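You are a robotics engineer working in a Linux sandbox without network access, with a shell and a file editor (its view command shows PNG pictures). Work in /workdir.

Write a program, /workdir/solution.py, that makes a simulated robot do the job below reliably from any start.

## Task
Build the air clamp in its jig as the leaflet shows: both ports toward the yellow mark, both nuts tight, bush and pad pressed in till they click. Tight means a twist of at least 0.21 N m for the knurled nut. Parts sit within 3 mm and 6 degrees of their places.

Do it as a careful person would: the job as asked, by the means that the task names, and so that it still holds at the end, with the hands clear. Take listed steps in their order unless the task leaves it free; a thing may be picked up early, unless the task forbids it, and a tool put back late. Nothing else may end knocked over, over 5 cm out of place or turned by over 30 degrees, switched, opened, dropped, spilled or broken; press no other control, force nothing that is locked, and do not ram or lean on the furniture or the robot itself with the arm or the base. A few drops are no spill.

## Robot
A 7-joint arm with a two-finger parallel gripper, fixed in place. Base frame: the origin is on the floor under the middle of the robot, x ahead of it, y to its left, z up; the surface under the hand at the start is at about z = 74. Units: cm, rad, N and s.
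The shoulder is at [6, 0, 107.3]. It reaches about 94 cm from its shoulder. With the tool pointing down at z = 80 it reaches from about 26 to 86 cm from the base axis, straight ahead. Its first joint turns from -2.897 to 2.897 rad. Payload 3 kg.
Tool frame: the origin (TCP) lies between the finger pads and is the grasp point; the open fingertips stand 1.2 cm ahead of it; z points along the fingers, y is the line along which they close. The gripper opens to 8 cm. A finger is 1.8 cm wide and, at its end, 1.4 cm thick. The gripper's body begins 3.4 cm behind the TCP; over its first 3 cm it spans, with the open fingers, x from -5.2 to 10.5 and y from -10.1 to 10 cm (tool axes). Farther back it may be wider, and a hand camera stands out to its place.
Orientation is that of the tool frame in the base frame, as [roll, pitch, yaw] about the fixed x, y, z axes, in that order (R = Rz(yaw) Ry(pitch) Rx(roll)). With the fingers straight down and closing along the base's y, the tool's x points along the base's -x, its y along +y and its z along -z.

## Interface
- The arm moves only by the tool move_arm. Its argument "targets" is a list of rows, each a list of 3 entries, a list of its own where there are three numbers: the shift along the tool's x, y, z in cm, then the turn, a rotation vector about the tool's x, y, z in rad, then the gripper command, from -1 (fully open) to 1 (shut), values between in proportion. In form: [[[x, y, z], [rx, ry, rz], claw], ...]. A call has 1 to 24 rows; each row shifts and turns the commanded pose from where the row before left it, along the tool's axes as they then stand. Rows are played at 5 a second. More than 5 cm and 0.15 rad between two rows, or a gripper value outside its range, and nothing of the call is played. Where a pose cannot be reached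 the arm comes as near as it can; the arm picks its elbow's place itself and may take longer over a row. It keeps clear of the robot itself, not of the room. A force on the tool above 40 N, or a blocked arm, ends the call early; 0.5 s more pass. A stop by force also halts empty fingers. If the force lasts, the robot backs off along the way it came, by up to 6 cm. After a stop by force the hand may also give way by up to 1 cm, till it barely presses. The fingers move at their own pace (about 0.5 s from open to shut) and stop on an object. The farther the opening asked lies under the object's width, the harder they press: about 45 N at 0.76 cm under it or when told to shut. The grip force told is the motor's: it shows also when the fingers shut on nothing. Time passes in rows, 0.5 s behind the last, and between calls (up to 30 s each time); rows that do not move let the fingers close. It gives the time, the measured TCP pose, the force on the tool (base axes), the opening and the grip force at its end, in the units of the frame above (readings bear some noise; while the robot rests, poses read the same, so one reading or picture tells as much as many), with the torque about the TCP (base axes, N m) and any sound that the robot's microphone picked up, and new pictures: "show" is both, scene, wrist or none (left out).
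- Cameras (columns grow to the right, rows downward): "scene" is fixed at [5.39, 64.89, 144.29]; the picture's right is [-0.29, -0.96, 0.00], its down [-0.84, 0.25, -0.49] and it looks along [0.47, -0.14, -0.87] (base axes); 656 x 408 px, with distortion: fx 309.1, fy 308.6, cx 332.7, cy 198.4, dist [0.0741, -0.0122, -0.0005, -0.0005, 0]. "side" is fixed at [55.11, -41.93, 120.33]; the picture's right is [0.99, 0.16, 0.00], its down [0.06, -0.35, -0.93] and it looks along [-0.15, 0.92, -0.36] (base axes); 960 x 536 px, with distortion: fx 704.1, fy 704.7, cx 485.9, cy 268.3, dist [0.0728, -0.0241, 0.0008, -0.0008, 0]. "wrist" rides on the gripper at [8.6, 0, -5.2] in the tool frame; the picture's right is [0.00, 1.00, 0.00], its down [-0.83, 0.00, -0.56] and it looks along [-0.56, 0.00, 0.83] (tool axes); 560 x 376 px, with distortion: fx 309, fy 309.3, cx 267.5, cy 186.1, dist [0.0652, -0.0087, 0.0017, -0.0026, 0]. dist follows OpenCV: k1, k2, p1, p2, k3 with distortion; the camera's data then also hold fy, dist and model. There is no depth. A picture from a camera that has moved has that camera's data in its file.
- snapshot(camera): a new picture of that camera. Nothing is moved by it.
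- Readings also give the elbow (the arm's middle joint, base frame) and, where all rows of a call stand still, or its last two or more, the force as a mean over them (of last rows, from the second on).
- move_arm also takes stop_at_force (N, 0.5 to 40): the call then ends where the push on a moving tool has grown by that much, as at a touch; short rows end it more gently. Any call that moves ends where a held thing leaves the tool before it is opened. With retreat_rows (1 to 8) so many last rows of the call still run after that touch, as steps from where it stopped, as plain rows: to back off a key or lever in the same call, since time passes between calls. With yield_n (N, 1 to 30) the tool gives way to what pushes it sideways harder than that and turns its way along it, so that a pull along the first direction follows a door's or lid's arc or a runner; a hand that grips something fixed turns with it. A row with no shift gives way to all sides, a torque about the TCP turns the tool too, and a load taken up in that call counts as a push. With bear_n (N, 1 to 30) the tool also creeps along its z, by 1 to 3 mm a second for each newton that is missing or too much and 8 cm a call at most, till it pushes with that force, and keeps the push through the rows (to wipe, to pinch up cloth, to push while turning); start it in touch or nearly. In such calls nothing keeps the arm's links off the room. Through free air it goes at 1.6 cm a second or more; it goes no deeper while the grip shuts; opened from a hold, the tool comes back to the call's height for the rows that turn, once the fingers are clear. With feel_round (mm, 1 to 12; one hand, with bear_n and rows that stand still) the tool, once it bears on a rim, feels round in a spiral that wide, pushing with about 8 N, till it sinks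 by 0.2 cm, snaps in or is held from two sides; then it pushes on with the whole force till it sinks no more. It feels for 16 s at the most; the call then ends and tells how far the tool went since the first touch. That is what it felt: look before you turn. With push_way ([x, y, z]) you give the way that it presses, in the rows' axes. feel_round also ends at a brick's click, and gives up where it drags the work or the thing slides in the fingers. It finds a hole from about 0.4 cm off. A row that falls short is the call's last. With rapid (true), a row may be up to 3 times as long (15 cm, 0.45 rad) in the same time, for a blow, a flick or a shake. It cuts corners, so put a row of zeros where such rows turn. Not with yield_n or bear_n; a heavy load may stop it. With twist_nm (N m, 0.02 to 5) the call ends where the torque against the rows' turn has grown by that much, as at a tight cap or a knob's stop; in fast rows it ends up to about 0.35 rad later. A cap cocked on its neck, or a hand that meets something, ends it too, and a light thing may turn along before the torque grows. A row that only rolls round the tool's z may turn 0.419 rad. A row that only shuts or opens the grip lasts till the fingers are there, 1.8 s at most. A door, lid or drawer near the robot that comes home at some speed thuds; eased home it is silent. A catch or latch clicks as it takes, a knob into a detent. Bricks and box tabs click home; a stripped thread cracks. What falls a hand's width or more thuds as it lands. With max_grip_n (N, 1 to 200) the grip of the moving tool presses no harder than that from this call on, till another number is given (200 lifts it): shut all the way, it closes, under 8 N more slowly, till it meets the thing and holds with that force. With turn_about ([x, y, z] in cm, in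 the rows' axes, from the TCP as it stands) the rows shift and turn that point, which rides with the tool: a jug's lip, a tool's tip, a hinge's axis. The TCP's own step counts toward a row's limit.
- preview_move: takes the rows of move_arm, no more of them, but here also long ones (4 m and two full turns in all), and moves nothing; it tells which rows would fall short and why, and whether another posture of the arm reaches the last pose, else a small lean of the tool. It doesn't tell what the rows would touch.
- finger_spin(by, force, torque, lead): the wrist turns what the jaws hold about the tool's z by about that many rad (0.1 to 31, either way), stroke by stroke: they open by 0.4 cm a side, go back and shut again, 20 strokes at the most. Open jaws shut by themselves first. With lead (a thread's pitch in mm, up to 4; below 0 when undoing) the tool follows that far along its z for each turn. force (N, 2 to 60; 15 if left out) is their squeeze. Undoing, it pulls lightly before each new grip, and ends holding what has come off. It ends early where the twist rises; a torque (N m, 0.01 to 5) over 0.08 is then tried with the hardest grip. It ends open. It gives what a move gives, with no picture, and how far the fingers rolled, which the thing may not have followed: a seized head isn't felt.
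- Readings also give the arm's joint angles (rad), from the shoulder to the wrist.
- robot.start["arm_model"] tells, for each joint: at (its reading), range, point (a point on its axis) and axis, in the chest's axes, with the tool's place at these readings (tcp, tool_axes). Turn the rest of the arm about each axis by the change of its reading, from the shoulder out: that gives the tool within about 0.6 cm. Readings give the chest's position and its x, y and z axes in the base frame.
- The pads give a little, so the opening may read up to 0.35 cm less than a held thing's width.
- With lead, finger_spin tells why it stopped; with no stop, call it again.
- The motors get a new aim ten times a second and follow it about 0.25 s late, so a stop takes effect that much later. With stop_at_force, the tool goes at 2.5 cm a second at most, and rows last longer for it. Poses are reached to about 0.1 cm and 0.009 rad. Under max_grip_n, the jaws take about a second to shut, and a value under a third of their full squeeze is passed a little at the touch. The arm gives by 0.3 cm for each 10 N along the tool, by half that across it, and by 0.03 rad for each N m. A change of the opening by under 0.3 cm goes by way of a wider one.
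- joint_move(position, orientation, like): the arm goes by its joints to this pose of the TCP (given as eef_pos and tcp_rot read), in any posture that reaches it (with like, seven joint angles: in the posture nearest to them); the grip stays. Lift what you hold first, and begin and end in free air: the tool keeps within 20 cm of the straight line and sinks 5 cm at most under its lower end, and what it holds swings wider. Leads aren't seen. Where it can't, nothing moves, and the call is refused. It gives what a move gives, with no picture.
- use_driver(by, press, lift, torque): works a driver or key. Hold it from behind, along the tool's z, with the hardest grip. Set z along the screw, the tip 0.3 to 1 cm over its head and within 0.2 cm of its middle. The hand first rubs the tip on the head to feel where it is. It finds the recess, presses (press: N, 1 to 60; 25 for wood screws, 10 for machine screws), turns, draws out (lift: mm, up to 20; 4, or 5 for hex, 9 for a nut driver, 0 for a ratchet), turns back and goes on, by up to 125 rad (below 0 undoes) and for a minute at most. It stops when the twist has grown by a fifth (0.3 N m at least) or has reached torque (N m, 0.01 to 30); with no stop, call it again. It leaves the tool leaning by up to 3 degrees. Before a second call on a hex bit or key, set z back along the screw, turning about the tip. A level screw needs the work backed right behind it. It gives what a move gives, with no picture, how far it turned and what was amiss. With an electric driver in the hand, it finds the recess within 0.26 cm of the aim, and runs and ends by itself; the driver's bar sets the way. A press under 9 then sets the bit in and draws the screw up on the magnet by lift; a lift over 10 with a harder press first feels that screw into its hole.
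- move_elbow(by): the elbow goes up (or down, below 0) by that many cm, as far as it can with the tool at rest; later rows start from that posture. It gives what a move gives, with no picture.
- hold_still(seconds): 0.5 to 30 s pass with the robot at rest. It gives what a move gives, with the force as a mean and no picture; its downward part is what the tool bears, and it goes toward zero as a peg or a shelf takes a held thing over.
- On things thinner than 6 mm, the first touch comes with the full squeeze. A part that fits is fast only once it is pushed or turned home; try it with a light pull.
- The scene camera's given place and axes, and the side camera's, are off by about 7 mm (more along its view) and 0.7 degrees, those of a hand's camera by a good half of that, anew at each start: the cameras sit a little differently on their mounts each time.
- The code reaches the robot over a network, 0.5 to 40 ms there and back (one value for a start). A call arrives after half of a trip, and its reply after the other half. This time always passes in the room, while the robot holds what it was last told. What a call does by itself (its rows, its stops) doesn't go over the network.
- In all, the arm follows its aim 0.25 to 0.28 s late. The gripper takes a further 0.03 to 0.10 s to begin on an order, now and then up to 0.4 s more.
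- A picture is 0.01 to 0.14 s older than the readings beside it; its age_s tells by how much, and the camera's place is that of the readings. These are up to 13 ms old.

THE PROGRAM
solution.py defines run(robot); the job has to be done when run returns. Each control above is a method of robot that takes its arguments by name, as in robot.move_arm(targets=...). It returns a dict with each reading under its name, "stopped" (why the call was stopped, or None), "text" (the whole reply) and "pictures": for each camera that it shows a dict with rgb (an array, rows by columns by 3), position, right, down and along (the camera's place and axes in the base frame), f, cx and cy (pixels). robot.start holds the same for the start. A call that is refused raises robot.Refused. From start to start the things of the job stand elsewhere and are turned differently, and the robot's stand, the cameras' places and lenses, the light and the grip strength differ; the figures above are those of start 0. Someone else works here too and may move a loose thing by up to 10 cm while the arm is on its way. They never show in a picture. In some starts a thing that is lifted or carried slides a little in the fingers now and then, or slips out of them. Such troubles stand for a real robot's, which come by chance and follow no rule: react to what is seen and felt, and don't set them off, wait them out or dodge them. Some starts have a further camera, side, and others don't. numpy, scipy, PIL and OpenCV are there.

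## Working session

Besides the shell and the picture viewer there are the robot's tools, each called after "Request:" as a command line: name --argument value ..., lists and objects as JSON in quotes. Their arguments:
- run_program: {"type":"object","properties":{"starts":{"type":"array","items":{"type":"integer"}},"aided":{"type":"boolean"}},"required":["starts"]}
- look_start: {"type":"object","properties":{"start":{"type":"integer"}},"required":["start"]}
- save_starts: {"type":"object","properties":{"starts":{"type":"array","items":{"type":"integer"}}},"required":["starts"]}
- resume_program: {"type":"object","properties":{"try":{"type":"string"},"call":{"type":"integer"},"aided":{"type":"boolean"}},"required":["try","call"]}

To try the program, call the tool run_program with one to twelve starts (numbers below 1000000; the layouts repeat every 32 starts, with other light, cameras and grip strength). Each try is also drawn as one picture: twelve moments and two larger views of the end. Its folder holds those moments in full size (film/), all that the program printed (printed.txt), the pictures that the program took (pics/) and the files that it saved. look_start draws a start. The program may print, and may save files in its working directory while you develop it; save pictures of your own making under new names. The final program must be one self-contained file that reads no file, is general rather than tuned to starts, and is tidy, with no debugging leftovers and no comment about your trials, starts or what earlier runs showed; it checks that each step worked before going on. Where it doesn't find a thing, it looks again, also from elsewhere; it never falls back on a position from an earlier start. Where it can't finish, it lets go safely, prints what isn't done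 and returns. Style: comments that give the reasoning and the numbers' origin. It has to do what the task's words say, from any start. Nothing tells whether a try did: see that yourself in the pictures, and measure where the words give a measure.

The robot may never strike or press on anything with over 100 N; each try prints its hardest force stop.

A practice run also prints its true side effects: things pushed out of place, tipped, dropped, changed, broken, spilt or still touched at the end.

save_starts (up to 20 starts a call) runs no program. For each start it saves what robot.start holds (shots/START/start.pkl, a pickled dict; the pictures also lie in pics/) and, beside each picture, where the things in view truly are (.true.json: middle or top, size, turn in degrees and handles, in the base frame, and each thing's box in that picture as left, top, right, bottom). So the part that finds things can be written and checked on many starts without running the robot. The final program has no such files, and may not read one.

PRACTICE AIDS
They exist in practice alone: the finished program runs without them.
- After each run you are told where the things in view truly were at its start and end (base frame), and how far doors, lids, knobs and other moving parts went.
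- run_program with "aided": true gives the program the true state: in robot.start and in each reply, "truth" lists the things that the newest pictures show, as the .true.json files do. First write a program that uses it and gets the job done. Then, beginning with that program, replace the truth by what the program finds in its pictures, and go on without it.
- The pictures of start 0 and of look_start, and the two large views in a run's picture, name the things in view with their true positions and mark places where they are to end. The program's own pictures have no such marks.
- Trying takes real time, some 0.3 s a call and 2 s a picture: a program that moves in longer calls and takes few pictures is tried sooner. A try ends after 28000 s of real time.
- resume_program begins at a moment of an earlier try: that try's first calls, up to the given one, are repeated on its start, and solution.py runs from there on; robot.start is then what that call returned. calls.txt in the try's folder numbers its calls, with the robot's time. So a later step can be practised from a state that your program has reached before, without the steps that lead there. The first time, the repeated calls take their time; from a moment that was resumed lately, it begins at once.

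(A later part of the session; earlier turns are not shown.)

```bash
cd /workdir; ls; ls src tmp | head -80; wc -l src/*.py; ls runs
```

```text
mk.sh
pics
runs
shots
solution.py
src
start0
tmp
src:
a_geometry.py
b_vision.py
c_arm.py
d_room.py
e_plan.py
f_job.py
g_build.py
z_dev.py

tmp:
_cat.py
a.png
a.txt
b.png
b.txt
ba.py
c.png
common.py
dev_survey.py
e1.py
e2.py
e3.py
ed.py
final.py
fk.py
found32.pkl
found33.pkl
found34.pkl
found35.pkl
found36.pkl
found37.pkl
found38.pkl
found39.pkl
found40.pkl
found41.pkl
found42.pkl
found43.pkl
g.png
h1.py
he.npy
k1.py
leaf.png
lg.sh
m1.py
m10.py
m2.py
m3.py
m4.py
m5.py
m6.py
m7.py
m8.py
m9.py
nut.sh
o.png
post.npy
resume.py
sc0.png
sc1.png
show.py
src_v015
t1.py
t10.py
t11.py
t2.py
t20.py
t21.py
t22.py
t23.py
t3.py
t4.py
t5.py
t6.py
t7.py
t8.py
t9.py
truth.py
vis.py
w1.py
   329 src/a_geometry.py
   460 src/b_vision.py
   166 src/c_arm.py
   122 src/d_room.py
   130 src/e_plan.py
   416 src/f_job.py
   300 src/g_build.py
   113 src/z_dev.py
  2036 total
003_start0
004_start0
005_start0
006_start0
007_start32
007_start33
007_start34
007_start35
007_start36
007_start37
007_start38
007_start39
007_start40
007_start41
007_start42
007_start43
008_start32
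008_start35
009_start32
009_start35
010_start32
010_start35
011_start32
011_start35
012_start32
012_start35
013_start32
014_start44
014_start45
014_start46
014_start47
015_start44
015_start45
015_start46
015_start47
```

```bash
cd /workdir; cat mk.sh; cat src/z_dev.py; cat tmp/lg.sh; cat tmp/common.py
```

```text
#!/bin/sh
# mk.sh [python line for the dev part]
cd /workdir && cat src/[a-g]_*.py > tmp/final.py && cat tmp/final.py src/z_dev.py | python3 -c "
import sys; print(sys.stdin.read().replace('#DEV#', sys.argv[1] if len(sys.argv) > 1 else ''), end='')" "$@" > solution.py && python3 -c "import solution" && python3 -m pyflakes tmp/final.py 2>/dev/null; true


# ---- development logging (not part of the final program)
import pickle as _pk, traceback as _tb, time as _time, os as _os, glob as _glob
np.set_printoptions(precision=2, suppress=True, linewidth=250)
_LOG = []; _VIEWS = []; _N = [0]; _JOB = []; _STATES = []
_KNOWN = ('t:', 'eef_pos', 'tcp_rot', 'ft_force', 'mean force', 'moment', 'opening', 'grasp_force', 'joint', 'elbow', 'chest')
def _log(*a):
    _LOG.append(' '.join(str(x) for x in a))
def _pp(pose):
    J = _JOB[0].jig
    q = (standing(*J.pose.p[:2], 0, J.pose.yaw).inverse() @ pose) if J else pose
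    return '(%.2f %.2f %.2f | yaw %.1f tilt %.1f %.1f)' % (*q.p, np.degrees(q.yaw), *np.degrees(q.R[:2, 2]))
class _Robot:
    def __init__(self, robot):
        self._r = robot; self.start = robot.start; self.Refused = robot.Refused
    def __getattr__(self, name):
        f = getattr(self._r, name)
        def call(**k):
            r = f(**k); _N[0] += 1
            if name == 'move_elbow': _log('   elbow', _JOB[0].arm.reading['elbow'], '->', r['elbow'], r['joint angles'])
            o = {a: b for a, b in k.items() if a not in ('targets',)}
            if 'eef_pos' in r:
                t = tool_pose(r); extra = ' | '.join(l for l in r['text'].split('\n') if l and not l.startswith(_KNOWN) and 'picture' not in l[:12])
                _log('   #%d t%.0f %s %d %s -> %s F%s %s op %.2f %s' % (_N[0], r['t'], name, len(k.get('targets', ())), o or '', _pp(t)[1:].split('|')[0], np.array(r['ft_force']).round(0), 'h%.2f Mz%.2f' % (wrap(heading_of(t.R) - _JOB[0].jig.pose.yaw), r['moment'][2]) if name != 'move_arm' or 'bear_n' in k or 'twist_nm' in k else '', r['opening'], extra), 'aim%s' % ((_JOB[0].arm.aim.p - t.p) @ _JOB[0].jig.pose.R) if _JOB[0].jig and not r['stopped'] else '')
            else:
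                _log('   #%d %s' % (_N[0], name), r['text'][:300])
            return r
        return call
def _dump(j):
    idx = {id(p): k for k, p in enumerate(j.parts)}
    return dict(parts=[(p.kind, p.pose.p.copy(), p.pose.R.copy(), {a: b for a, b in vars(p).items() if a not in ('kind', 'shape', 'pose')}) for p in j.parts],
                built={k: idx.get(id(p)) for k, p in j.built.items()}, wanted=list(j.wanted), bench_z=j.bench_z, claw=j.arm.claw,
                mount=(j.arm.mount.pose.p, j.arm.mount.pose.R), room=j.room and (j.room.z, [(b.p, b.R) for b in j.room.borders], j.room.spheres))
def _restore(j, s):
    j.parts = []
    for k, p, R, extra in s['parts']:
        j.parts.append(Part(k, Pose(p, R))); vars(j.parts[-1]).update(extra)
    j.jig = j.parts[0]; j.built = {k: j.parts[i] for k, i in s['built'].items()}; j.wanted = s['wanted']; j.bench_z = s['bench_z']
    j.held = next((p for p in j.parts if p.held), None); j.arm.claw = s['claw']; j.arm.mount.pose = Pose(*s['mount'])
    j.room = Room.__new__(Room); j.room.z = s['room'][0]; j.room.borders = [Pose(*b) for b in s['room'][1]]; j.room.spheres = s['room'][2]
def _wrap(cls, name):
    f = getattr(cls, name)
    def w(self, *a, **k):
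        _log('>', name, *[x.kind if isinstance(x, Part) else ('%.2f' % x if isinstance(x, float) else x) for x in a if isinstance(x, (Part, str, float))], '@%d' % _N[0] if name == 'attempt' else '')
        if name == 'attempt': _STATES.append((a[0], _N[0], _dump(self)))
        try:
            r = f(self, *a, **k)
        except Trouble as e:
            _log('!!', name, e); raise
        h = self.held
        if name == 'examine': _log('<', name, r and (r.kind, _pp(r.pose), 'tilt %.2f az %.2f' % (r.pose.tilt, r.azimuth)), 'v%d' % (len(_VIEWS) - 1))
        elif h or r is not None:
            _log('<', name, ('held ' + _pp(h.world(self.arm.tool))) if h else '', np.round(r, 2) if isinstance(r, float) or (isinstance(r, tuple) and isinstance(r[0], float)) else (r if isinstance(r, bool) else ''))
        return r
    setattr(cls, name, w)
for _c in (Worker, Assembly):
    for _n in [n for n in vars(_c) if n in ('attempt', 'search', 'recover', 'pick', 'line_up', 'lower', 'let_go', 'set_down', 'press_home', 'run_down', 'restage', 'tighten', 'confirm', 'overview', 'make_room', 'examine', 'stand_up', 'wrench', 'empty_hand', 'withdraw')]:
        _wrap(_c, _n)
_fit = fit
def fit(parts, views, others=(), *a, **k):
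    before = [p.pose for p in parts]
    _fit(parts, views, others, *a, **k)
    if _JOB and _JOB[0].room is not None and len(parts) == 1 and any(parts[0] is p for p in _JOB[0].parts):
        p = parts[0]; sc = support(p, views[-1:], others)
        _log('      fit v%d/%d %s %s d%s sup %.2f/%.2f' % (views[-1].n, len(views), p.kind, _pp(p.world(views[-1].tool)), p.pose.p - before[0].p, *sc), ('hand %s' % p.pose.p) if p.held else '')
        _VIEWS[views[-1].n]['fits'].append((p.kind, p.held, p.pose.p, p.pose.R))
_fp = find_parts
def find_parts(kinds, *a, **k):
    r = _fp(kinds, *a, **k)
    _log('      find', kinds if len(kinds) < 5 else len(kinds), '->', [(p.kind, _pp(p.pose)) for p in r] if len(r) < 4 else len(r))
    return r
_look = Worker.look
def _lk(self):
    v = _look(self); v.n = len(_VIEWS)
    r = {k: x for k, x in self.arm.reading.items() if k != 'truth'}
    _VIEWS.append(dict(reading=r, call=_N[0], fits=[], parts=[(p.kind, p.held, p.pose.p, p.pose.R) for p in self.parts]))
    return v
Worker.look = _lk
_init = Worker.__init__
def _in(self, robot):
    _JOB[:] = [self]; _init(self, robot)
Worker.__init__ = _in
_run = run
DROPS = None
#DEV#
def _drop(j, kind, lean, height):
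    part = j.loose(kind)[0]
    if getattr(j, '_done', None) == (kind, lean, height): return
    opts = j.make_room(part, part.pose)
    _, tool = max(opts.values(), key=lambda o: o[0])
    j.pick(part, tool)
    place = j.free_places(part)[0]
    R = tool_axes(bearing(place) + (0.3 if kind != 'pad' else 1.2), lean)
    pose = part.shape.laid(place + UP * height, R @ part.pose.R)
    j.travel(pose @ part.pose.inverse())
    j.arm.set_opening(8.0); j.arm.play([], rest=4)
    j._done = (kind, lean, height)
    j.arm.play(j.arm.line(j.arm.aim.shifted(UP * 8.0)))
    j.parts.remove(part); j.held = None
    raise Mishap('dropped on purpose')
def run(robot):
    t0 = _time.process_time()
    try:
        if DROPS:
            Assembly.steps = lambda self: [('drop %s %s %s' % d, partial(_drop, self, *d)) for d in DROPS]
        _run(_Robot(robot))
    except Exception:
        _log(_tb.format_exc()); print(_tb.format_exc()[-400:])
    j = _JOB[0]
    _log('cpu %.0f calls %d views %d' % (_time.process_time() - t0, _N[0], len(_VIEWS)))
    open('log.txt', 'w').write('\n'.join(_LOG) + '\n')
    _pk.dump(dict(views=_VIEWS, states=_STATES, mount=(j.arm.mount.pose.p, j.arm.mount.pose.R), jig=(j.jig.pose.p, j.jig.pose.yaw) if j.jig else None), open('log.pkl', 'wb'))
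#!/bin/sh
# lg.sh RUN from-pattern [to-pattern]
f=$(ls /workdir/runs/$1*/log.txt)
sed -n "/$2/,/${3:-^cpu}/p" $f | grep -v '^[<>] plan\|^< install\|^< line_up\|^< pick\|^> lower' | sed "s/move_arm //; s/{'show': 'wrist'}/L/; s/, 'show': 'wrist'}/ L/; s/{'stop_at_force': /saf/; s/the force on the tool changed by as much as was asked.*/TOUCH/; s/   */ /g; s/\[ /[/g; s/\b0\.\([0-9][0-9]\)/.\1/g" | cut -c1-${W:-170}
import sys, pickle, glob, json, time
sys.path.insert(0,'/workdir/tmp')
import numpy as np, cv2
np.set_printoptions(precision=2, suppress=True, linewidth=200)
def load(*mods):
    g={}
    src=''.join(open(f).read() for m in mods for f in sorted(glob.glob(f'/workdir/src/{m}_*.py')))
    open('/workdir/tmp/_cat.py','w').write(src)
    exec(compile(src,'/workdir/tmp/_cat.py','exec'),g)
    return g
def montage(ims, cols, path, scale=1.0):
    ims=[cv2.resize(i,None,fx=scale,fy=scale,interpolation=cv2.INTER_AREA if scale<1 else cv2.INTER_CUBIC) if scale!=1 else i for i in ims]
    h=max(i.shape[0] for i in ims); w=max(i.shape[1] for i in ims)
    rows=(len(ims)+cols-1)//cols
    out=np.zeros((rows*h,cols*w,3),np.uint8)
    for k,i in enumerate(ims):
        out[k//cols*h:k//cols*h+i.shape[0],k%cols*w:k%cols*w+i.shape[1]]=i
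    cv2.imwrite(path,out[...,::-1])
from truth import truth
NAMES={'rear end block':'rear block','front end block':'front block','buffer ring':'ring','cylinder barrel':'barrel','piston rod':'piston','stroke spacer':'spacer','flat washer':'washer','rod bush':'bush','pressure pad':'pad','knurled nut':'nut'}
def true_parts(i):
    out=[]
    for t in truth(i%32):
        k=NAMES.get(t['name'])
        if not k: continue
        c=np.array(t['centre'],float); yaw=np.radians(t['yaw'])
        if 'block' in k: c[:2]-=0.85*np.array([np.cos(yaw-np.pi/2),np.sin(yaw-np.pi/2)])
        c[2]=t['foot_top_z'][0]
        out.append((k,c,yaw))
    return out
def overlay(g, view, parts, others=(), zoom=3, box=None, radius=2.0, pad=12):
    im=np.clip(view.image*170,0,255).astype(np.uint8)
    ms=[g['Match'](p,view,others,radius) for p in parts]; ms=[m for m in ms if m.count]
    if box is None:
        if not ms: return np.zeros((10,10,3),np.uint8)
        px=np.vstack([m.pixels for m in ms]); box=(*np.maximum(px.min(0)-pad,0).astype(int),*(px.max(0)+pad).astype(int))
    x0,y0,x1,y1=box
    im=cv2.resize(im[y0:y1,x0:x1],None,fx=zoom,fy=zoom,interpolation=cv2.INTER_CUBIC)
    for m in ms:
        for p,f,o in zip(m.pixels,m.found,m.offset):
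            c=(0,255,0) if f and abs(o)<1 else (255,0,255) if f else (255,0,0)
            q=((p-(x0,y0)+0.5)*zoom-0.5)
            cv2.circle(im,tuple(int(round(x)) for x in q),1,c,-1)
    return im
def survey(g,s):
    n0,jp,jy,log=pickle.load(open(f'/workdir/runs/007_start{s}/log.pkl','rb'))
    mp,mR,ps=pickle.load(open(f'/workdir/tmp/found{s}.pkl','rb'))
    mount=g['Mount'](log[0]); mount.pose=g['Pose'](mp,mR)
    views=[g['View'](r,mount) for r in log]
    parts=[g['Part'](k,g['standing'](*p,y)) for k,p,y in ps]
    return views,parts
def state(g,run,name):
    D=pickle.load(open(glob.glob(f'/workdir/runs/{run}*/log.pkl')[0],'rb'))
    s=[x for x in D['states'] if x[0]==name][0][2]
    Part,Pose,Room=g['Part'],g['Pose'],g['Room']
    class R: start=D['views'][0]['reading']
    j=g['Assembly'](R)
    j.parts=[]
    for k,p,Rm,extra in s['parts']:
        j.parts.append(Part(k,Pose(p,Rm))); vars(j.parts[-1]).update(extra)
    j.jig=j.parts[0]; j.built={k:j.parts[i] for k,i in s['built'].items()}; j.wanted=s['wanted']; j.bench_z=s['bench_z']; j.arm.mount.pose=Pose(*s['mount'])
    j.room=Room.__new__(Room); j.room.z=s['room'][0]; j.room.borders=[Pose(*b) for b in s['room'][1]]; j.room.spheres=s['room'][2]
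    return j
```

```bash
cd /workdir; cat src/a_geometry.py src/c_arm.py
```

```text
"""Builds the air clamp in its jig, in the leaflet's order.

Everything is located with the wrist camera, by fitting the parts' outlines to its pictures. The
camera's mounting error is first calibrated on the jig. Each part is looked at before it is
gripped, measured again in the fingers, lowered by feel and checked once it is let go.
Units: cm, rad, N. Part sizes were measured in calibrated close-ups of the parts.
"""
import re
from contextlib import suppress
from functools import cached_property, partial
from itertools import product

import cv2
import numpy as np
from scipy.spatial.transform import Rotation

UP = np.array([0.0, 0.0, 1.0])
BENCH_Z = 74.0                               # given; refined by the calibration
SHOULDER = np.array([6.0, 0.0, 107.3])       # given
TIP, PAD_HALF, PALM = 1.2, 0.9, 3.4          # given: fingertips ahead, half a finger, body behind


class Trouble(Exception):
    """The job cannot go on."""


class Mishap(Trouble):
    """A step went wrong in a way that a fresh look and another try may mend."""


# ------------------------------------------------------------------------------------ geometry

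def rotation(vector):
    return Rotation.from_rotvec(vector).as_matrix()


def turn_z(angle):
    c, s = np.cos(angle), np.sin(angle)
    return np.array([[c, -s, 0.0], [s, c, 0.0], [0.0, 0.0, 1.0]])


def wrap(angle):
    return (angle + np.pi) % (2 * np.pi) - np.pi


def polar(angle, radius=1.0):
    return np.array([radius * np.cos(angle), radius * np.sin(angle), 0.0])


def unit(vectors):
    return vectors / np.linalg.norm(vectors, axis=-1, keepdims=True)


def bearing(point):
    """Direction of a point as seen from the shoulder."""
    return np.arctan2(point[1] - SHOULDER[1], point[0] - SHOULDER[0])


def apart(a, b):
    """Horizontal distance."""
    return float(np.hypot(a[0] - b[0], a[1] - b[1]))


class Pose:
    """A rigid transform: place p and axes R (as columns)."""

    def __init__(self, p=(0.0, 0.0, 0.0), R=np.eye(3)):
        self.p, self.R = np.array(p, float), np.array(R, float)

    def __matmul__(self, other):
        return Pose(self.apply(other.p), self.R @ other.R)

    def inverse(self):
        return Pose(-self.p @ self.R, self.R.T)

    def apply(self, points):
        return np.asarray(points, float) @ self.R.T + self.p

    def local(self, points):
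        return (np.asarray(points, float) - self.p) @ self.R

    def shifted(self, by):
        return Pose(self.p + by, self.R)

    def nudged(self, twist):
        """Shifted by twist[:3] and turned about its own origin by twist[3:], in the outer axes."""
        return Pose(self.p + twist[:3], rotation(twist[3:]) @ self.R)

    @property
    def yaw(self):
        return np.arctan2(self.R[1, 0], self.R[0, 0])

    @property
    def tilt(self):
        return np.arccos(np.clip(self.R[2, 2], -1.0, 1.0))


def standing(x, y, z, yaw=0.0):
    return Pose((x, y, z), turn_z(yaw))


def tool_axes(heading, lean=0.0):
    """Fingers down with the camera looking toward `heading`; `lean` tips them that way too."""
    return turn_z(heading) @ rotation([0.0, -lean, 0.0]) @ np.diag([-1.0, 1.0, -1.0])


def heading_of(R):
    return np.arctan2(-R[0, 1], R[1, 1])


# -------------------------------------------------------------------------------------- shapes

class Shape:
    """A rigid thing made of upright tubes and boxes, with the edges that a picture shows of it.

    tubes: (x, y, bore radius, radius, z0, z1, chamfer); boxes: (x0, x1, y0, y1, z0, z1).
    dark_boxes show their outline only; of blank_boxes no edge is used. marks are further lines.
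    """

    def __init__(self, tubes=(), boxes=(), dark_boxes=(), blank_boxes=(), bores=(), marks=(),
                 spacing=0.25):
        self.tubes = np.array(tubes, float).reshape(-1, 7)
        self.boxes = np.array([*boxes, *dark_boxes, *blank_boxes], float).reshape(-1, 6)
        self.spacing = spacing
        curves = [self._line(a, b) for a, b in marks]
        curves += [self._circle(*bore) for bore in bores]
        self._rims = [(*self._circle(x, y, z, r), facing, end, chamfer)
                      for x, y, bore, radius, z0, z1, chamfer in self.tubes
                      for z, end in ((z0, -1), (z1, 1)) for r, facing in ((radius, 1), (bore, -1)) if r]
        for box in boxes:
            curves += [self._line(a, b) for a, b, _, _ in self._box_edges(box)]
        self._fixed = curves
        self._dark = [(self._line(a, b), a, n, m)
                      for box in dark_boxes for a, b, n, m in self._box_edges(box)]
        corners = [(x + s * r, y + s * r, z) for x, y, _, r, z0, z1, _ in self.tubes
                   for s, z in ((-1, z0), (1, z1))]
        corners += [tuple(box[k::2]) for box in self.boxes for k in (0, 1)]
        corners += [end for mark in marks for end in mark]
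        self.low, self.high = np.min(corners, axis=0), np.max(corners, axis=0)
        self.middle = (self.low + self.high) / 2
        self.reach = np.linalg.norm(self.high - self.low) / 2

    def _line(self, a, b):
        a, b = np.array(a, float), np.array(b, float)
        length = np.linalg.norm(b - a)
        count = max(2, int(length / (1.6 * self.spacing)))
        share = (np.arange(count)[:, None] + 1.0) / (count + 1)
        return a + share * (b - a), np.tile((b - a) / length, (count, 1))

    def _circle(self, x, y, z, radius):
        count = int(np.clip(2 * np.pi * radius / self.spacing, 14, 44))
        a = np.linspace(0, 2 * np.pi, count, endpoint=False)
        return (np.c_[x + radius * np.cos(a), y + radius * np.sin(a), np.full(count, z)],
                np.c_[-np.sin(a), np.cos(a), np.zeros(count)])

    @staticmethod
    def _box_edges(box):
        """Each edge of some length, with the normals of the two faces that meet in it."""
        span, axes = np.reshape(box, (3, 2)).astype(float), np.eye(3)
        for k in range(3):
            if span[k, 1] - span[k, 0] < 0.95:
                continue
            i, j = (k + 1) % 3, (k + 2) % 3
            for u in (0, 1):
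                for v in (0, 1):
                    base = axes[i] * span[i, u] + axes[j] * span[j, v]
                    yield (base + axes[k] * span[k, 0], base + axes[k] * span[k, 1],
                           axes[i] * (2 * u - 1), axes[j] * (2 * v - 1))

    def edges(self, eye):
        """Points and tangents of the edges that `eye` sees, all in the shape's own axes."""
        curves = list(self._fixed)
        curves += [line for line, a, n, m in self._dark if ((eye - a) @ n) * ((eye - a) @ m) < 0]
        for corner, tangents, facing, end, chamfer in self._rims:
            # A chamfered rim has two edges. It shows at the one that is its outline, else between them.
            wall = facing * np.cross(tangents, UP)
            to_wall, to_end = ((eye - corner) * wall).sum(1), (eye - corner)[:, 2] * end
            to_chamfer = to_wall + to_end
            share = np.where(to_chamfer * to_end < 0, 1.0, np.where(to_chamfer * to_wall < 0, 0.0, 0.5))[:, None]
            shown = (to_wall > 0) | (to_end > 0)
            curves.append(((corner - chamfer * (share * wall + (1 - share) * end * UP))[shown], tangents[shown]))
        for x, y, _, radius, z0, z1, chamfer in self.tubes:
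            distance = np.hypot(eye[0] - x, eye[1] - y)
            if z1 - z0 > 0.85 and distance > 1.5 * radius:
                toward, off = np.arctan2(eye[1] - y, eye[0] - x), np.arccos(radius / distance)
                for side in (-1, 1):
                    foot = np.array([x, y, 0.0]) + polar(toward + side * off, radius)
                    curves.append(self._line(foot + UP * (z0 + chamfer), foot + UP * (z1 - chamfer)))
        points, tangents = (np.vstack(c) for c in zip(*curves))
        shown = ~self.hides(points, eye, own=True)
        return points[shown], tangents[shown]

    @cached_property
    def spheres(self):
        """The surface as spheres (x, y, z, radius), for keeping the hand clear of it."""
        def spaced(a, b, step=0.6):
            return np.linspace(a, b, int((b - a) / step) + 2)

        found = []
        for x, y, _, radius, z0, z1, _ in self.tubes:
            if radius < 0.7:
                found += [(x, y, z, radius) for z in spaced(z0, z1 - radius / 2, 0.4)]
            else:
                found += [(x + radius * np.cos(a), y + radius * np.sin(a), z, 0.0)
                          for a in spaced(0, 2 * np.pi, 0.6 / radius)[1:] for z in spaced(z0, z1, 1.0)]
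                found.append((x, y, z1, 0.0))
        for x0, x1, y0, y1, z0, z1 in self.boxes:
            found += [(x, y, z1, 0.0) for x in spaced(x0, x1, 0.9) for y in spaced(y0, y1, 0.9)]
        return np.array(found)

    def laid(self, place, R):
        """The pose, turned by R, with its middle over `place` and its lowest point at that height."""
        return Pose([*(place - R @ self.middle)[:2], place[2] + self.depth(R)], R)

    def depth(self, R):
        """How far it reaches below its origin when it is turned by R."""
        corners = [rim[0] for rim in self._rims] + [list(product(*box.reshape(3, 2))) for box in self.boxes]
        return -(np.vstack(corners) @ R[2]).min()

    def hides(self, points, eye, own=False):
        """Which points have this shape between them and the eye.

        For its own edges the shape is taken a little thinner, for other things a little thicker,
        so that no edge is looked for right beside the outline of something in front.
        """
        ray = eye - points
        ray = np.where(np.abs(ray) < 1e-9, 1e-9, ray)
        hidden = np.zeros(len(points), bool)
        for x, y, bore, radius, z0, z1, chamfer in self.tubes:
            grow = -(0.02 + chamfer) if own else 0.12
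            ends = (np.array([[z0 - min(grow, 0)], [z1 + grow]]) - points[:, 2]) / ray[:, 2]
            t0, t1 = np.clip(ends.min(0), 0, 1), np.clip(ends.max(0), 0, 1)
            start, flat = points[:, :2] - (x, y), ray[:, :2]
            nearest = np.clip(-(start * flat).sum(1) / (flat * flat).sum(1), t0, t1)
            r = [np.hypot(*(start + t[:, None] * flat).T) for t in (nearest, t0, t1)]
            hit = (t1 > t0) & (r[0] < radius + grow)
            hidden |= hit & (np.maximum(r[1], r[2]) > bore - grow) if bore else hit
        for box in self.boxes:
            grow = -0.02 if own else 0.12
            a, b = (box[0::2] - grow - points) / ray, (box[1::2] + grow - points) / ray
            hidden |= np.maximum(np.minimum(a, b).max(1), 0) < np.minimum(np.maximum(a, b).min(1), 1)
        return hidden


def outline(x0, x1, y0, y1, z):
    corners = [(x0, y0, z), (x1, y0, z), (x1, y1, z), (x0, y1, z)]
    return [(corners[k], corners[k - 1]) for k in range(4)]


def mirrored(x0, x1, *rest):
    return [(x0, x1, *rest), (-x1, -x0, *rest)]


# A part's origin is the middle of its underside. The ports, and the jig's yellow mark, lie at -y.
TIE = 4.4                                    # tie rods either side of the axis
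PLATE = 1.0                                  # thickness of the jig's plate
SHAPES = {
    "jig": Shape(
        dark_boxes=mirrored(5.6, 6.6, -1.8, 1.8, PLATE, 1.7) + mirrored(2.8, 5.2, 2.6, 3.6, PLATE, 1.7)
        + mirrored(2.8, 5.2, -3.6, -2.6, PLATE, 1.7),
        blank_boxes=[(-9.15, 9.15, -5.75, 4.75, 0, PLATE)],
        marks=outline(-3.0, 3.0, -5.73, -4.2, PLATE) + outline(-9.14, 9.14, -5.74, 4.74, PLATE)),
    "rear block": Shape(
        boxes=[(-5.48, 5.48, -2.48, 2.48, 0, 1.97)], blank_boxes=[(-0.7, 0.7, -4.2, -2.5, 0.4, 1.8)],
        tubes=[(0, 0, 0, 1.95, 1.97, 2.55, 0.12), (0, 0, 0, 0.52, 2.55, 3.2, 0.1),
               (TIE, 0, 0, 0.38, 1.97, 13.2, 0.12), (-TIE, 0, 0, 0.38, 1.97, 13.2, 0.12)]),
    "front block": Shape(
        boxes=[(-5.48, 5.48, -2.48, 2.48, 0, 2.58)], blank_boxes=[(-0.7, 0.7, -4.2, -2.5, 0.8, 2.3)],
        bores=[(0, 0, 2.58, 1.01), (TIE, 0, 2.58, 0.56), (-TIE, 0, 2.58, 0.56)]),
    "ring": Shape(tubes=[(0, 0, 0.62, 1.5, 0, 0.8, 0.08)], spacing=0.2),
    "barrel": Shape(tubes=[(0, 0, 2.06, 2.33, 0, 8.0, 0.05)]),
    "piston": Shape(tubes=[(0, 0, 0, 1.95, 0, 1.55, 0.08), (0, 0, 0, 0.58, 1.55, 12.6, 0.16)]),
    "spacer": Shape(tubes=[(0, 0, 0.61, 1.2, 0, 2.0, 0.04)], spacing=0.2),
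    "bush": Shape(tubes=[(0, 0, 0, 0.9, 0, 1.4, 0.1), (0, 0, 0.61, 1.32, 1.4, 2.3, 0.08)],
                  bores=[(0, 0, 0, 0.61)], spacing=0.2),
    "washer": Shape(tubes=[(0, 0, 0.44, 1.15, 0, 0.4, 0.04)], spacing=0.15),
    "nut": Shape(tubes=[(0, 0, 0, 0.72, 0, 0.9, 0.1), (0, 0, 0.41, 1.48, 0.9, 1.8, 0.08)],
                 bores=[(0, 0, 0, 0.41)], spacing=0.2),
    "pad": Shape(tubes=[(0, 0, 0, 1.3, 0, 2.0, 0.14)], bores=[(0, 0, 0, 0.62)], spacing=0.2),
    "holder": Shape(
        dark_boxes=[(-4.18, 4.18, -1.78, 1.78, 0, 0.78)],
        bores=[(2.2, 0, 2.33, 0.38), (-2.2, 0, 2.33, 0.38)]),
}
# The tilts at which a round part can come to rest: one for each side of its profile's convex hull.
FLAT, OVER = np.pi / 2, np.pi
RESTS = {"ring": (0, FLAT), "barrel": (0, FLAT), "piston": (0, 1.69), "spacer": (0, FLAT), "washer": (0,),
         "bush": (0, 1.28, FLAT, OVER), "nut": (0, 0.7, FLAT, OVER), "pad": (0, FLAT, OVER)}


def finger_boxes(opening):
    """Both fingers in the tool's axes: the given tip, and the thicker shank behind it."""
    w = opening / 2
    boxes = [(-PAD_HALF, PAD_HALF, w, w + 1.45, -0.7, TIP), (-1.05, 1.05, w + 0.1, w + 2.0, -1.6, -0.7),
             (-1.05, 1.05, w + 0.1, w + 2.65, -PALM, -1.6)]
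    return boxes + [(x0, x1, -y1, -y0, z0, z1) for x0, x1, y0, y1, z0, z1 in boxes]


class Part:
    """A thing of the job. Its pose is in the base frame, or in the tool's while it is held."""

    def __init__(self, kind, pose):
        self.kind, self.shape, self.pose = kind, SHAPES[kind], pose
        self.held = False
        self.fitted = False                  # built into the clamp
        self.peg = None                      # for a washer on the holder: its place along it

    def world(self, tool):
        return tool @ self.pose if self.held else self.pose

    @property
    def top(self):
        return self.pose.p[2] + self.shape.high[2]

    @property
    def floor(self):
        return self.pose.p[2] - self.shape.depth(self.pose.R)

    @property
    def middle(self):
        return self.pose.apply(self.shape.middle)

    @property
    def azimuth(self):
        """The way that its axis points when it lies."""
        return np.arctan2(self.pose.R[1, 2], self.pose.R[0, 2])

    def spheres(self, pose=None):
        spheres = self.shape.spheres
        return np.c_[(pose or self.pose).apply(spheres[:, :3]), spheres[:, 3]]


# ----------------------------------------------------------------------------------------- arm

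HEADING_RANGE = (-1.55, 3.3)    # heading less bearing that keeps joint 7 well within its range
SWIVELS = np.linspace(-0.5, 0.5, 5)          # of a raised elbow, about the line from shoulder to hand
SETTLE = 3                      # resting rows: the arm lags 0.3 s and a picture is 0.14 s old


def wrist_point(tool):
    """Where joints 5 and 6 meet: 20.7 behind the TCP and 8.8 toward the robot (from arm_model)."""
    z = tool.R[:, 2]
    outward = np.cross(polar(bearing(tool.p) + np.pi / 2), z)
    return tool.p - 20.7 * z + 8.8 * unit(outward)


def forearm_spheres(tool):
    """Middles of spheres that cover wrist and forearm, for each place that the elbow may take.

    The wrist lies on the elbow's side of the tool's axis, and the forearm bulges 8.2 along joint 6.
    The forearm's axis starts about 40.7 from the shoulder and 45 from the hand's hub (arm_model).
    """
    z = tool.R[:, 2]
    hub = tool.p - 20.7 * z
    span, out = np.linalg.norm(hub - SHOULDER), unit(hub - SHOULDER)
    along, side = (span ** 2 + 40.7 ** 2 - 45.0 ** 2) / (2 * span), unit(np.cross(UP, out))
    aside = np.outer(np.cos(SWIVELS), np.cross(out, side)) + np.outer(np.sin(SWIVELS), side)
    elbows = SHOULDER + along * out + np.sqrt(max(40.7 ** 2 - along ** 2, 25.0)) * aside
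    pins = unit(np.cross(z, elbows - hub))
    wrists = hub + 8.8 * np.cross(pins, z)
    back = unit(elbows - wrists)
    return np.vstack([hub, wrists, wrists + 8.2 * pins, wrists + 6.0 * pins + 11.0 * back, wrists + 22.0 * back])


def stretch(tool):
    """Shoulder to wrist; 71.9 with the arm straight (from arm_model)."""
    return float(np.linalg.norm(wrist_point(tool) - SHOULDER))


def twist_of(tool):
    """The heading relative to the bearing, on the branch that joint 7 allows."""
    middle = sum(HEADING_RANGE) / 2
    return middle + wrap(heading_of(tool.R) - bearing(tool.p) - middle)


class Arm:
    """Moves the tool to poses in the base frame. `aim` is the commanded pose, `tool` the measured."""

    def __init__(self, robot):
        self.robot, self.reading = robot, robot.start
        self.mount = Mount(robot.start)
        self.aim, self.claw = self.tool, -1.0
        self.sounds = []

    @property
    def tool(self):
        return tool_pose(self.reading)

    @property
    def opening(self):
        return self.reading["opening"]

    @property
    def clicked(self):
        """Whether the last sound of a press fit was that of its going home."""
        return bool(self.sounds) and self.sounds[-1] != "pop"

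    @property
    def leaning(self):
        """Whether a link of the arm touched something in the last call."""
        return "leant on" in self.reading.get("text", "")

    def play(self, poses, look=False, rest=0, **options):
        """Runs through the poses, a row each. Returns why it stopped early, or None."""
        poses = list(poses)
        poses += [poses[-1] if poses else self.aim] * max(rest, SETTLE * look)
        while poses:
            rows, first = [], self.aim
            for pose in poses[:24]:
                step = self.aim.inverse() @ pose
                rows.append([step.p.tolist(), Rotation.from_matrix(step.R).as_rotvec().tolist(), self.claw])
                self.aim = Pose(pose.p, Rotation.from_matrix(pose.R).as_matrix())
            poses = poses[24:]
            if look and not poses:
                options["show"] = "wrist"
            self.reading = self.robot.move_arm(targets=rows, **options)
            heard = "".join(re.findall(r"heard:.*", self.reading["text"]))
            self.sounds += re.findall(r"snap|click|pop", heard)
            stopped, way = self.reading["stopped"], self.aim.p - first.p
            if stopped and "row's line" in stopped and way.any():      # the robot tells where its aim is now
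                self.aim = Pose(first.p + way * ((self.tool.p - first.p) @ way) / (way @ way), self.aim.R)
            elif stopped:
                self.aim = self.tool
            if stopped:
                return stopped
        return None

    def reckon(self):
        """Rows are relative, so `aim` drifts on long ways. At rest in free air it is drawn to the tool."""
        turn = Rotation.from_matrix(self.tool.R @ self.aim.R.T).as_rotvec()
        self.aim = self.aim.nudged(np.r_[0.7 * (self.tool.p - self.aim.p), 0.4 * turn])

    def raise_elbow(self):
        """The elbow stays where the last swing left it, maybe far out to a side; it belongs on top."""
        side = polar(bearing(self.tool.apply((0, 0, -20.7))) + np.pi / 2)
        if abs((self.reading["elbow"] - SHOULDER) @ side) > 7.0:     # 0.3 rad of swivel
            self.reading = self.robot.move_elbow(by=20.0)

    def line(self, goal, step=3.0, start=None):
        """Poses along the straight way to the goal; rows stay within 5 cm and 0.15 rad."""
        start = start or self.aim
        turn = Rotation.from_matrix(goal.R @ start.R.T).as_rotvec()
        count = int(max(np.linalg.norm(goal.p - start.p) / step, np.linalg.norm(turn) / 0.12)) + 1
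        return [start.nudged(np.r_[goal.p - start.p, turn] * k / count) for k in range(1, count + 1)]

    def swing(self, goal, start=None):
        """Poses round the shoulder to the goal, with the hand turning the way joint 7 can."""
        ends = []
        for pose in (start or self.aim, goal):
            lean = Rotation.from_matrix(tool_axes(heading_of(pose.R)).T @ pose.R).as_rotvec()
            ends.append(np.r_[bearing(pose.p), apart(pose.p, SHOULDER), pose.p[2], twist_of(pose), lean])
        a, b = ends
        way = np.hypot(np.linalg.norm(b[1:3] - a[1:3]), (b[0] - a[0]) * max(a[1], b[1]))
        turn = np.hypot(b[0] + b[3] - a[0] - a[3], np.linalg.norm(b[4:] - a[4:]))
        count = int(1.25 * max(way / 4.2, turn / 0.135)) + 1
        poses = []
        for k in range(1, count + 1):
            share = k / count
            s = a + (b - a) * (share - 0.2 * np.sin(2 * np.pi * share) / (2 * np.pi))   # eased ends
            place = SHOULDER * (1, 1, 0) + polar(s[0], s[1]) + UP * s[2]
            poses.append(Pose(place, tool_axes(s[0] + s[3]) @ rotation(s[4:])))
        return poses

    def view(self, held=None):
        """A picture from where the arm rests, taken with the last move if that asked for one."""
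        if "wrist" not in self.reading["pictures"] or self.reading["stopped"]:
            self.play([], look=True)
        return View(self.reading, self.mount, held)

    def set_opening(self, opening):
        """Takes effect with the next rows."""
        self.claw = float(np.clip(1.0 - opening / 4.0, -1.0, 1.0))

    def feel(self, goal, force, speed=2.5, **options):
        """Goes straight to the goal at `speed` cm/s; True if a touch of `force` ended that early.

        The last 5 mm go at 0.8 cm/s at most, so that a touch there is a soft one.
        """
        way = goal.p - self.aim.p
        poses = self.line(goal, min(speed, 0.8) / 5)
        if np.linalg.norm(way) > 0.7:
            near = goal.shifted(-0.5 * way / np.linalg.norm(way))
            poses = self.line(near, speed / 5) + self.line(goal, min(speed, 0.8) / 5, near)
        return bool(self.play(poses, stop_at_force=force, **options))

    def roll(self, angle, step=0.4, **options):
        """Turns about the tool's z; positive is the way a nut goes on. Such rows may turn 0.419 rad."""
        count, start = int(abs(angle) / step) + 1, self.aim
        return self.play([start @ standing(0, 0, 0, angle * k / count) for k in range(1, count + 1)], **options)

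    def trim(self, miss, within):
        """Friction leaves the arm up to 1 mm off its aim; the aim is set off till `miss()` is small."""
        for _ in range(5):
            if np.linalg.norm(miss()) < within or self.leaning:
                return
            self.play([self.aim.shifted(0.7 * miss())], rest=2)
```

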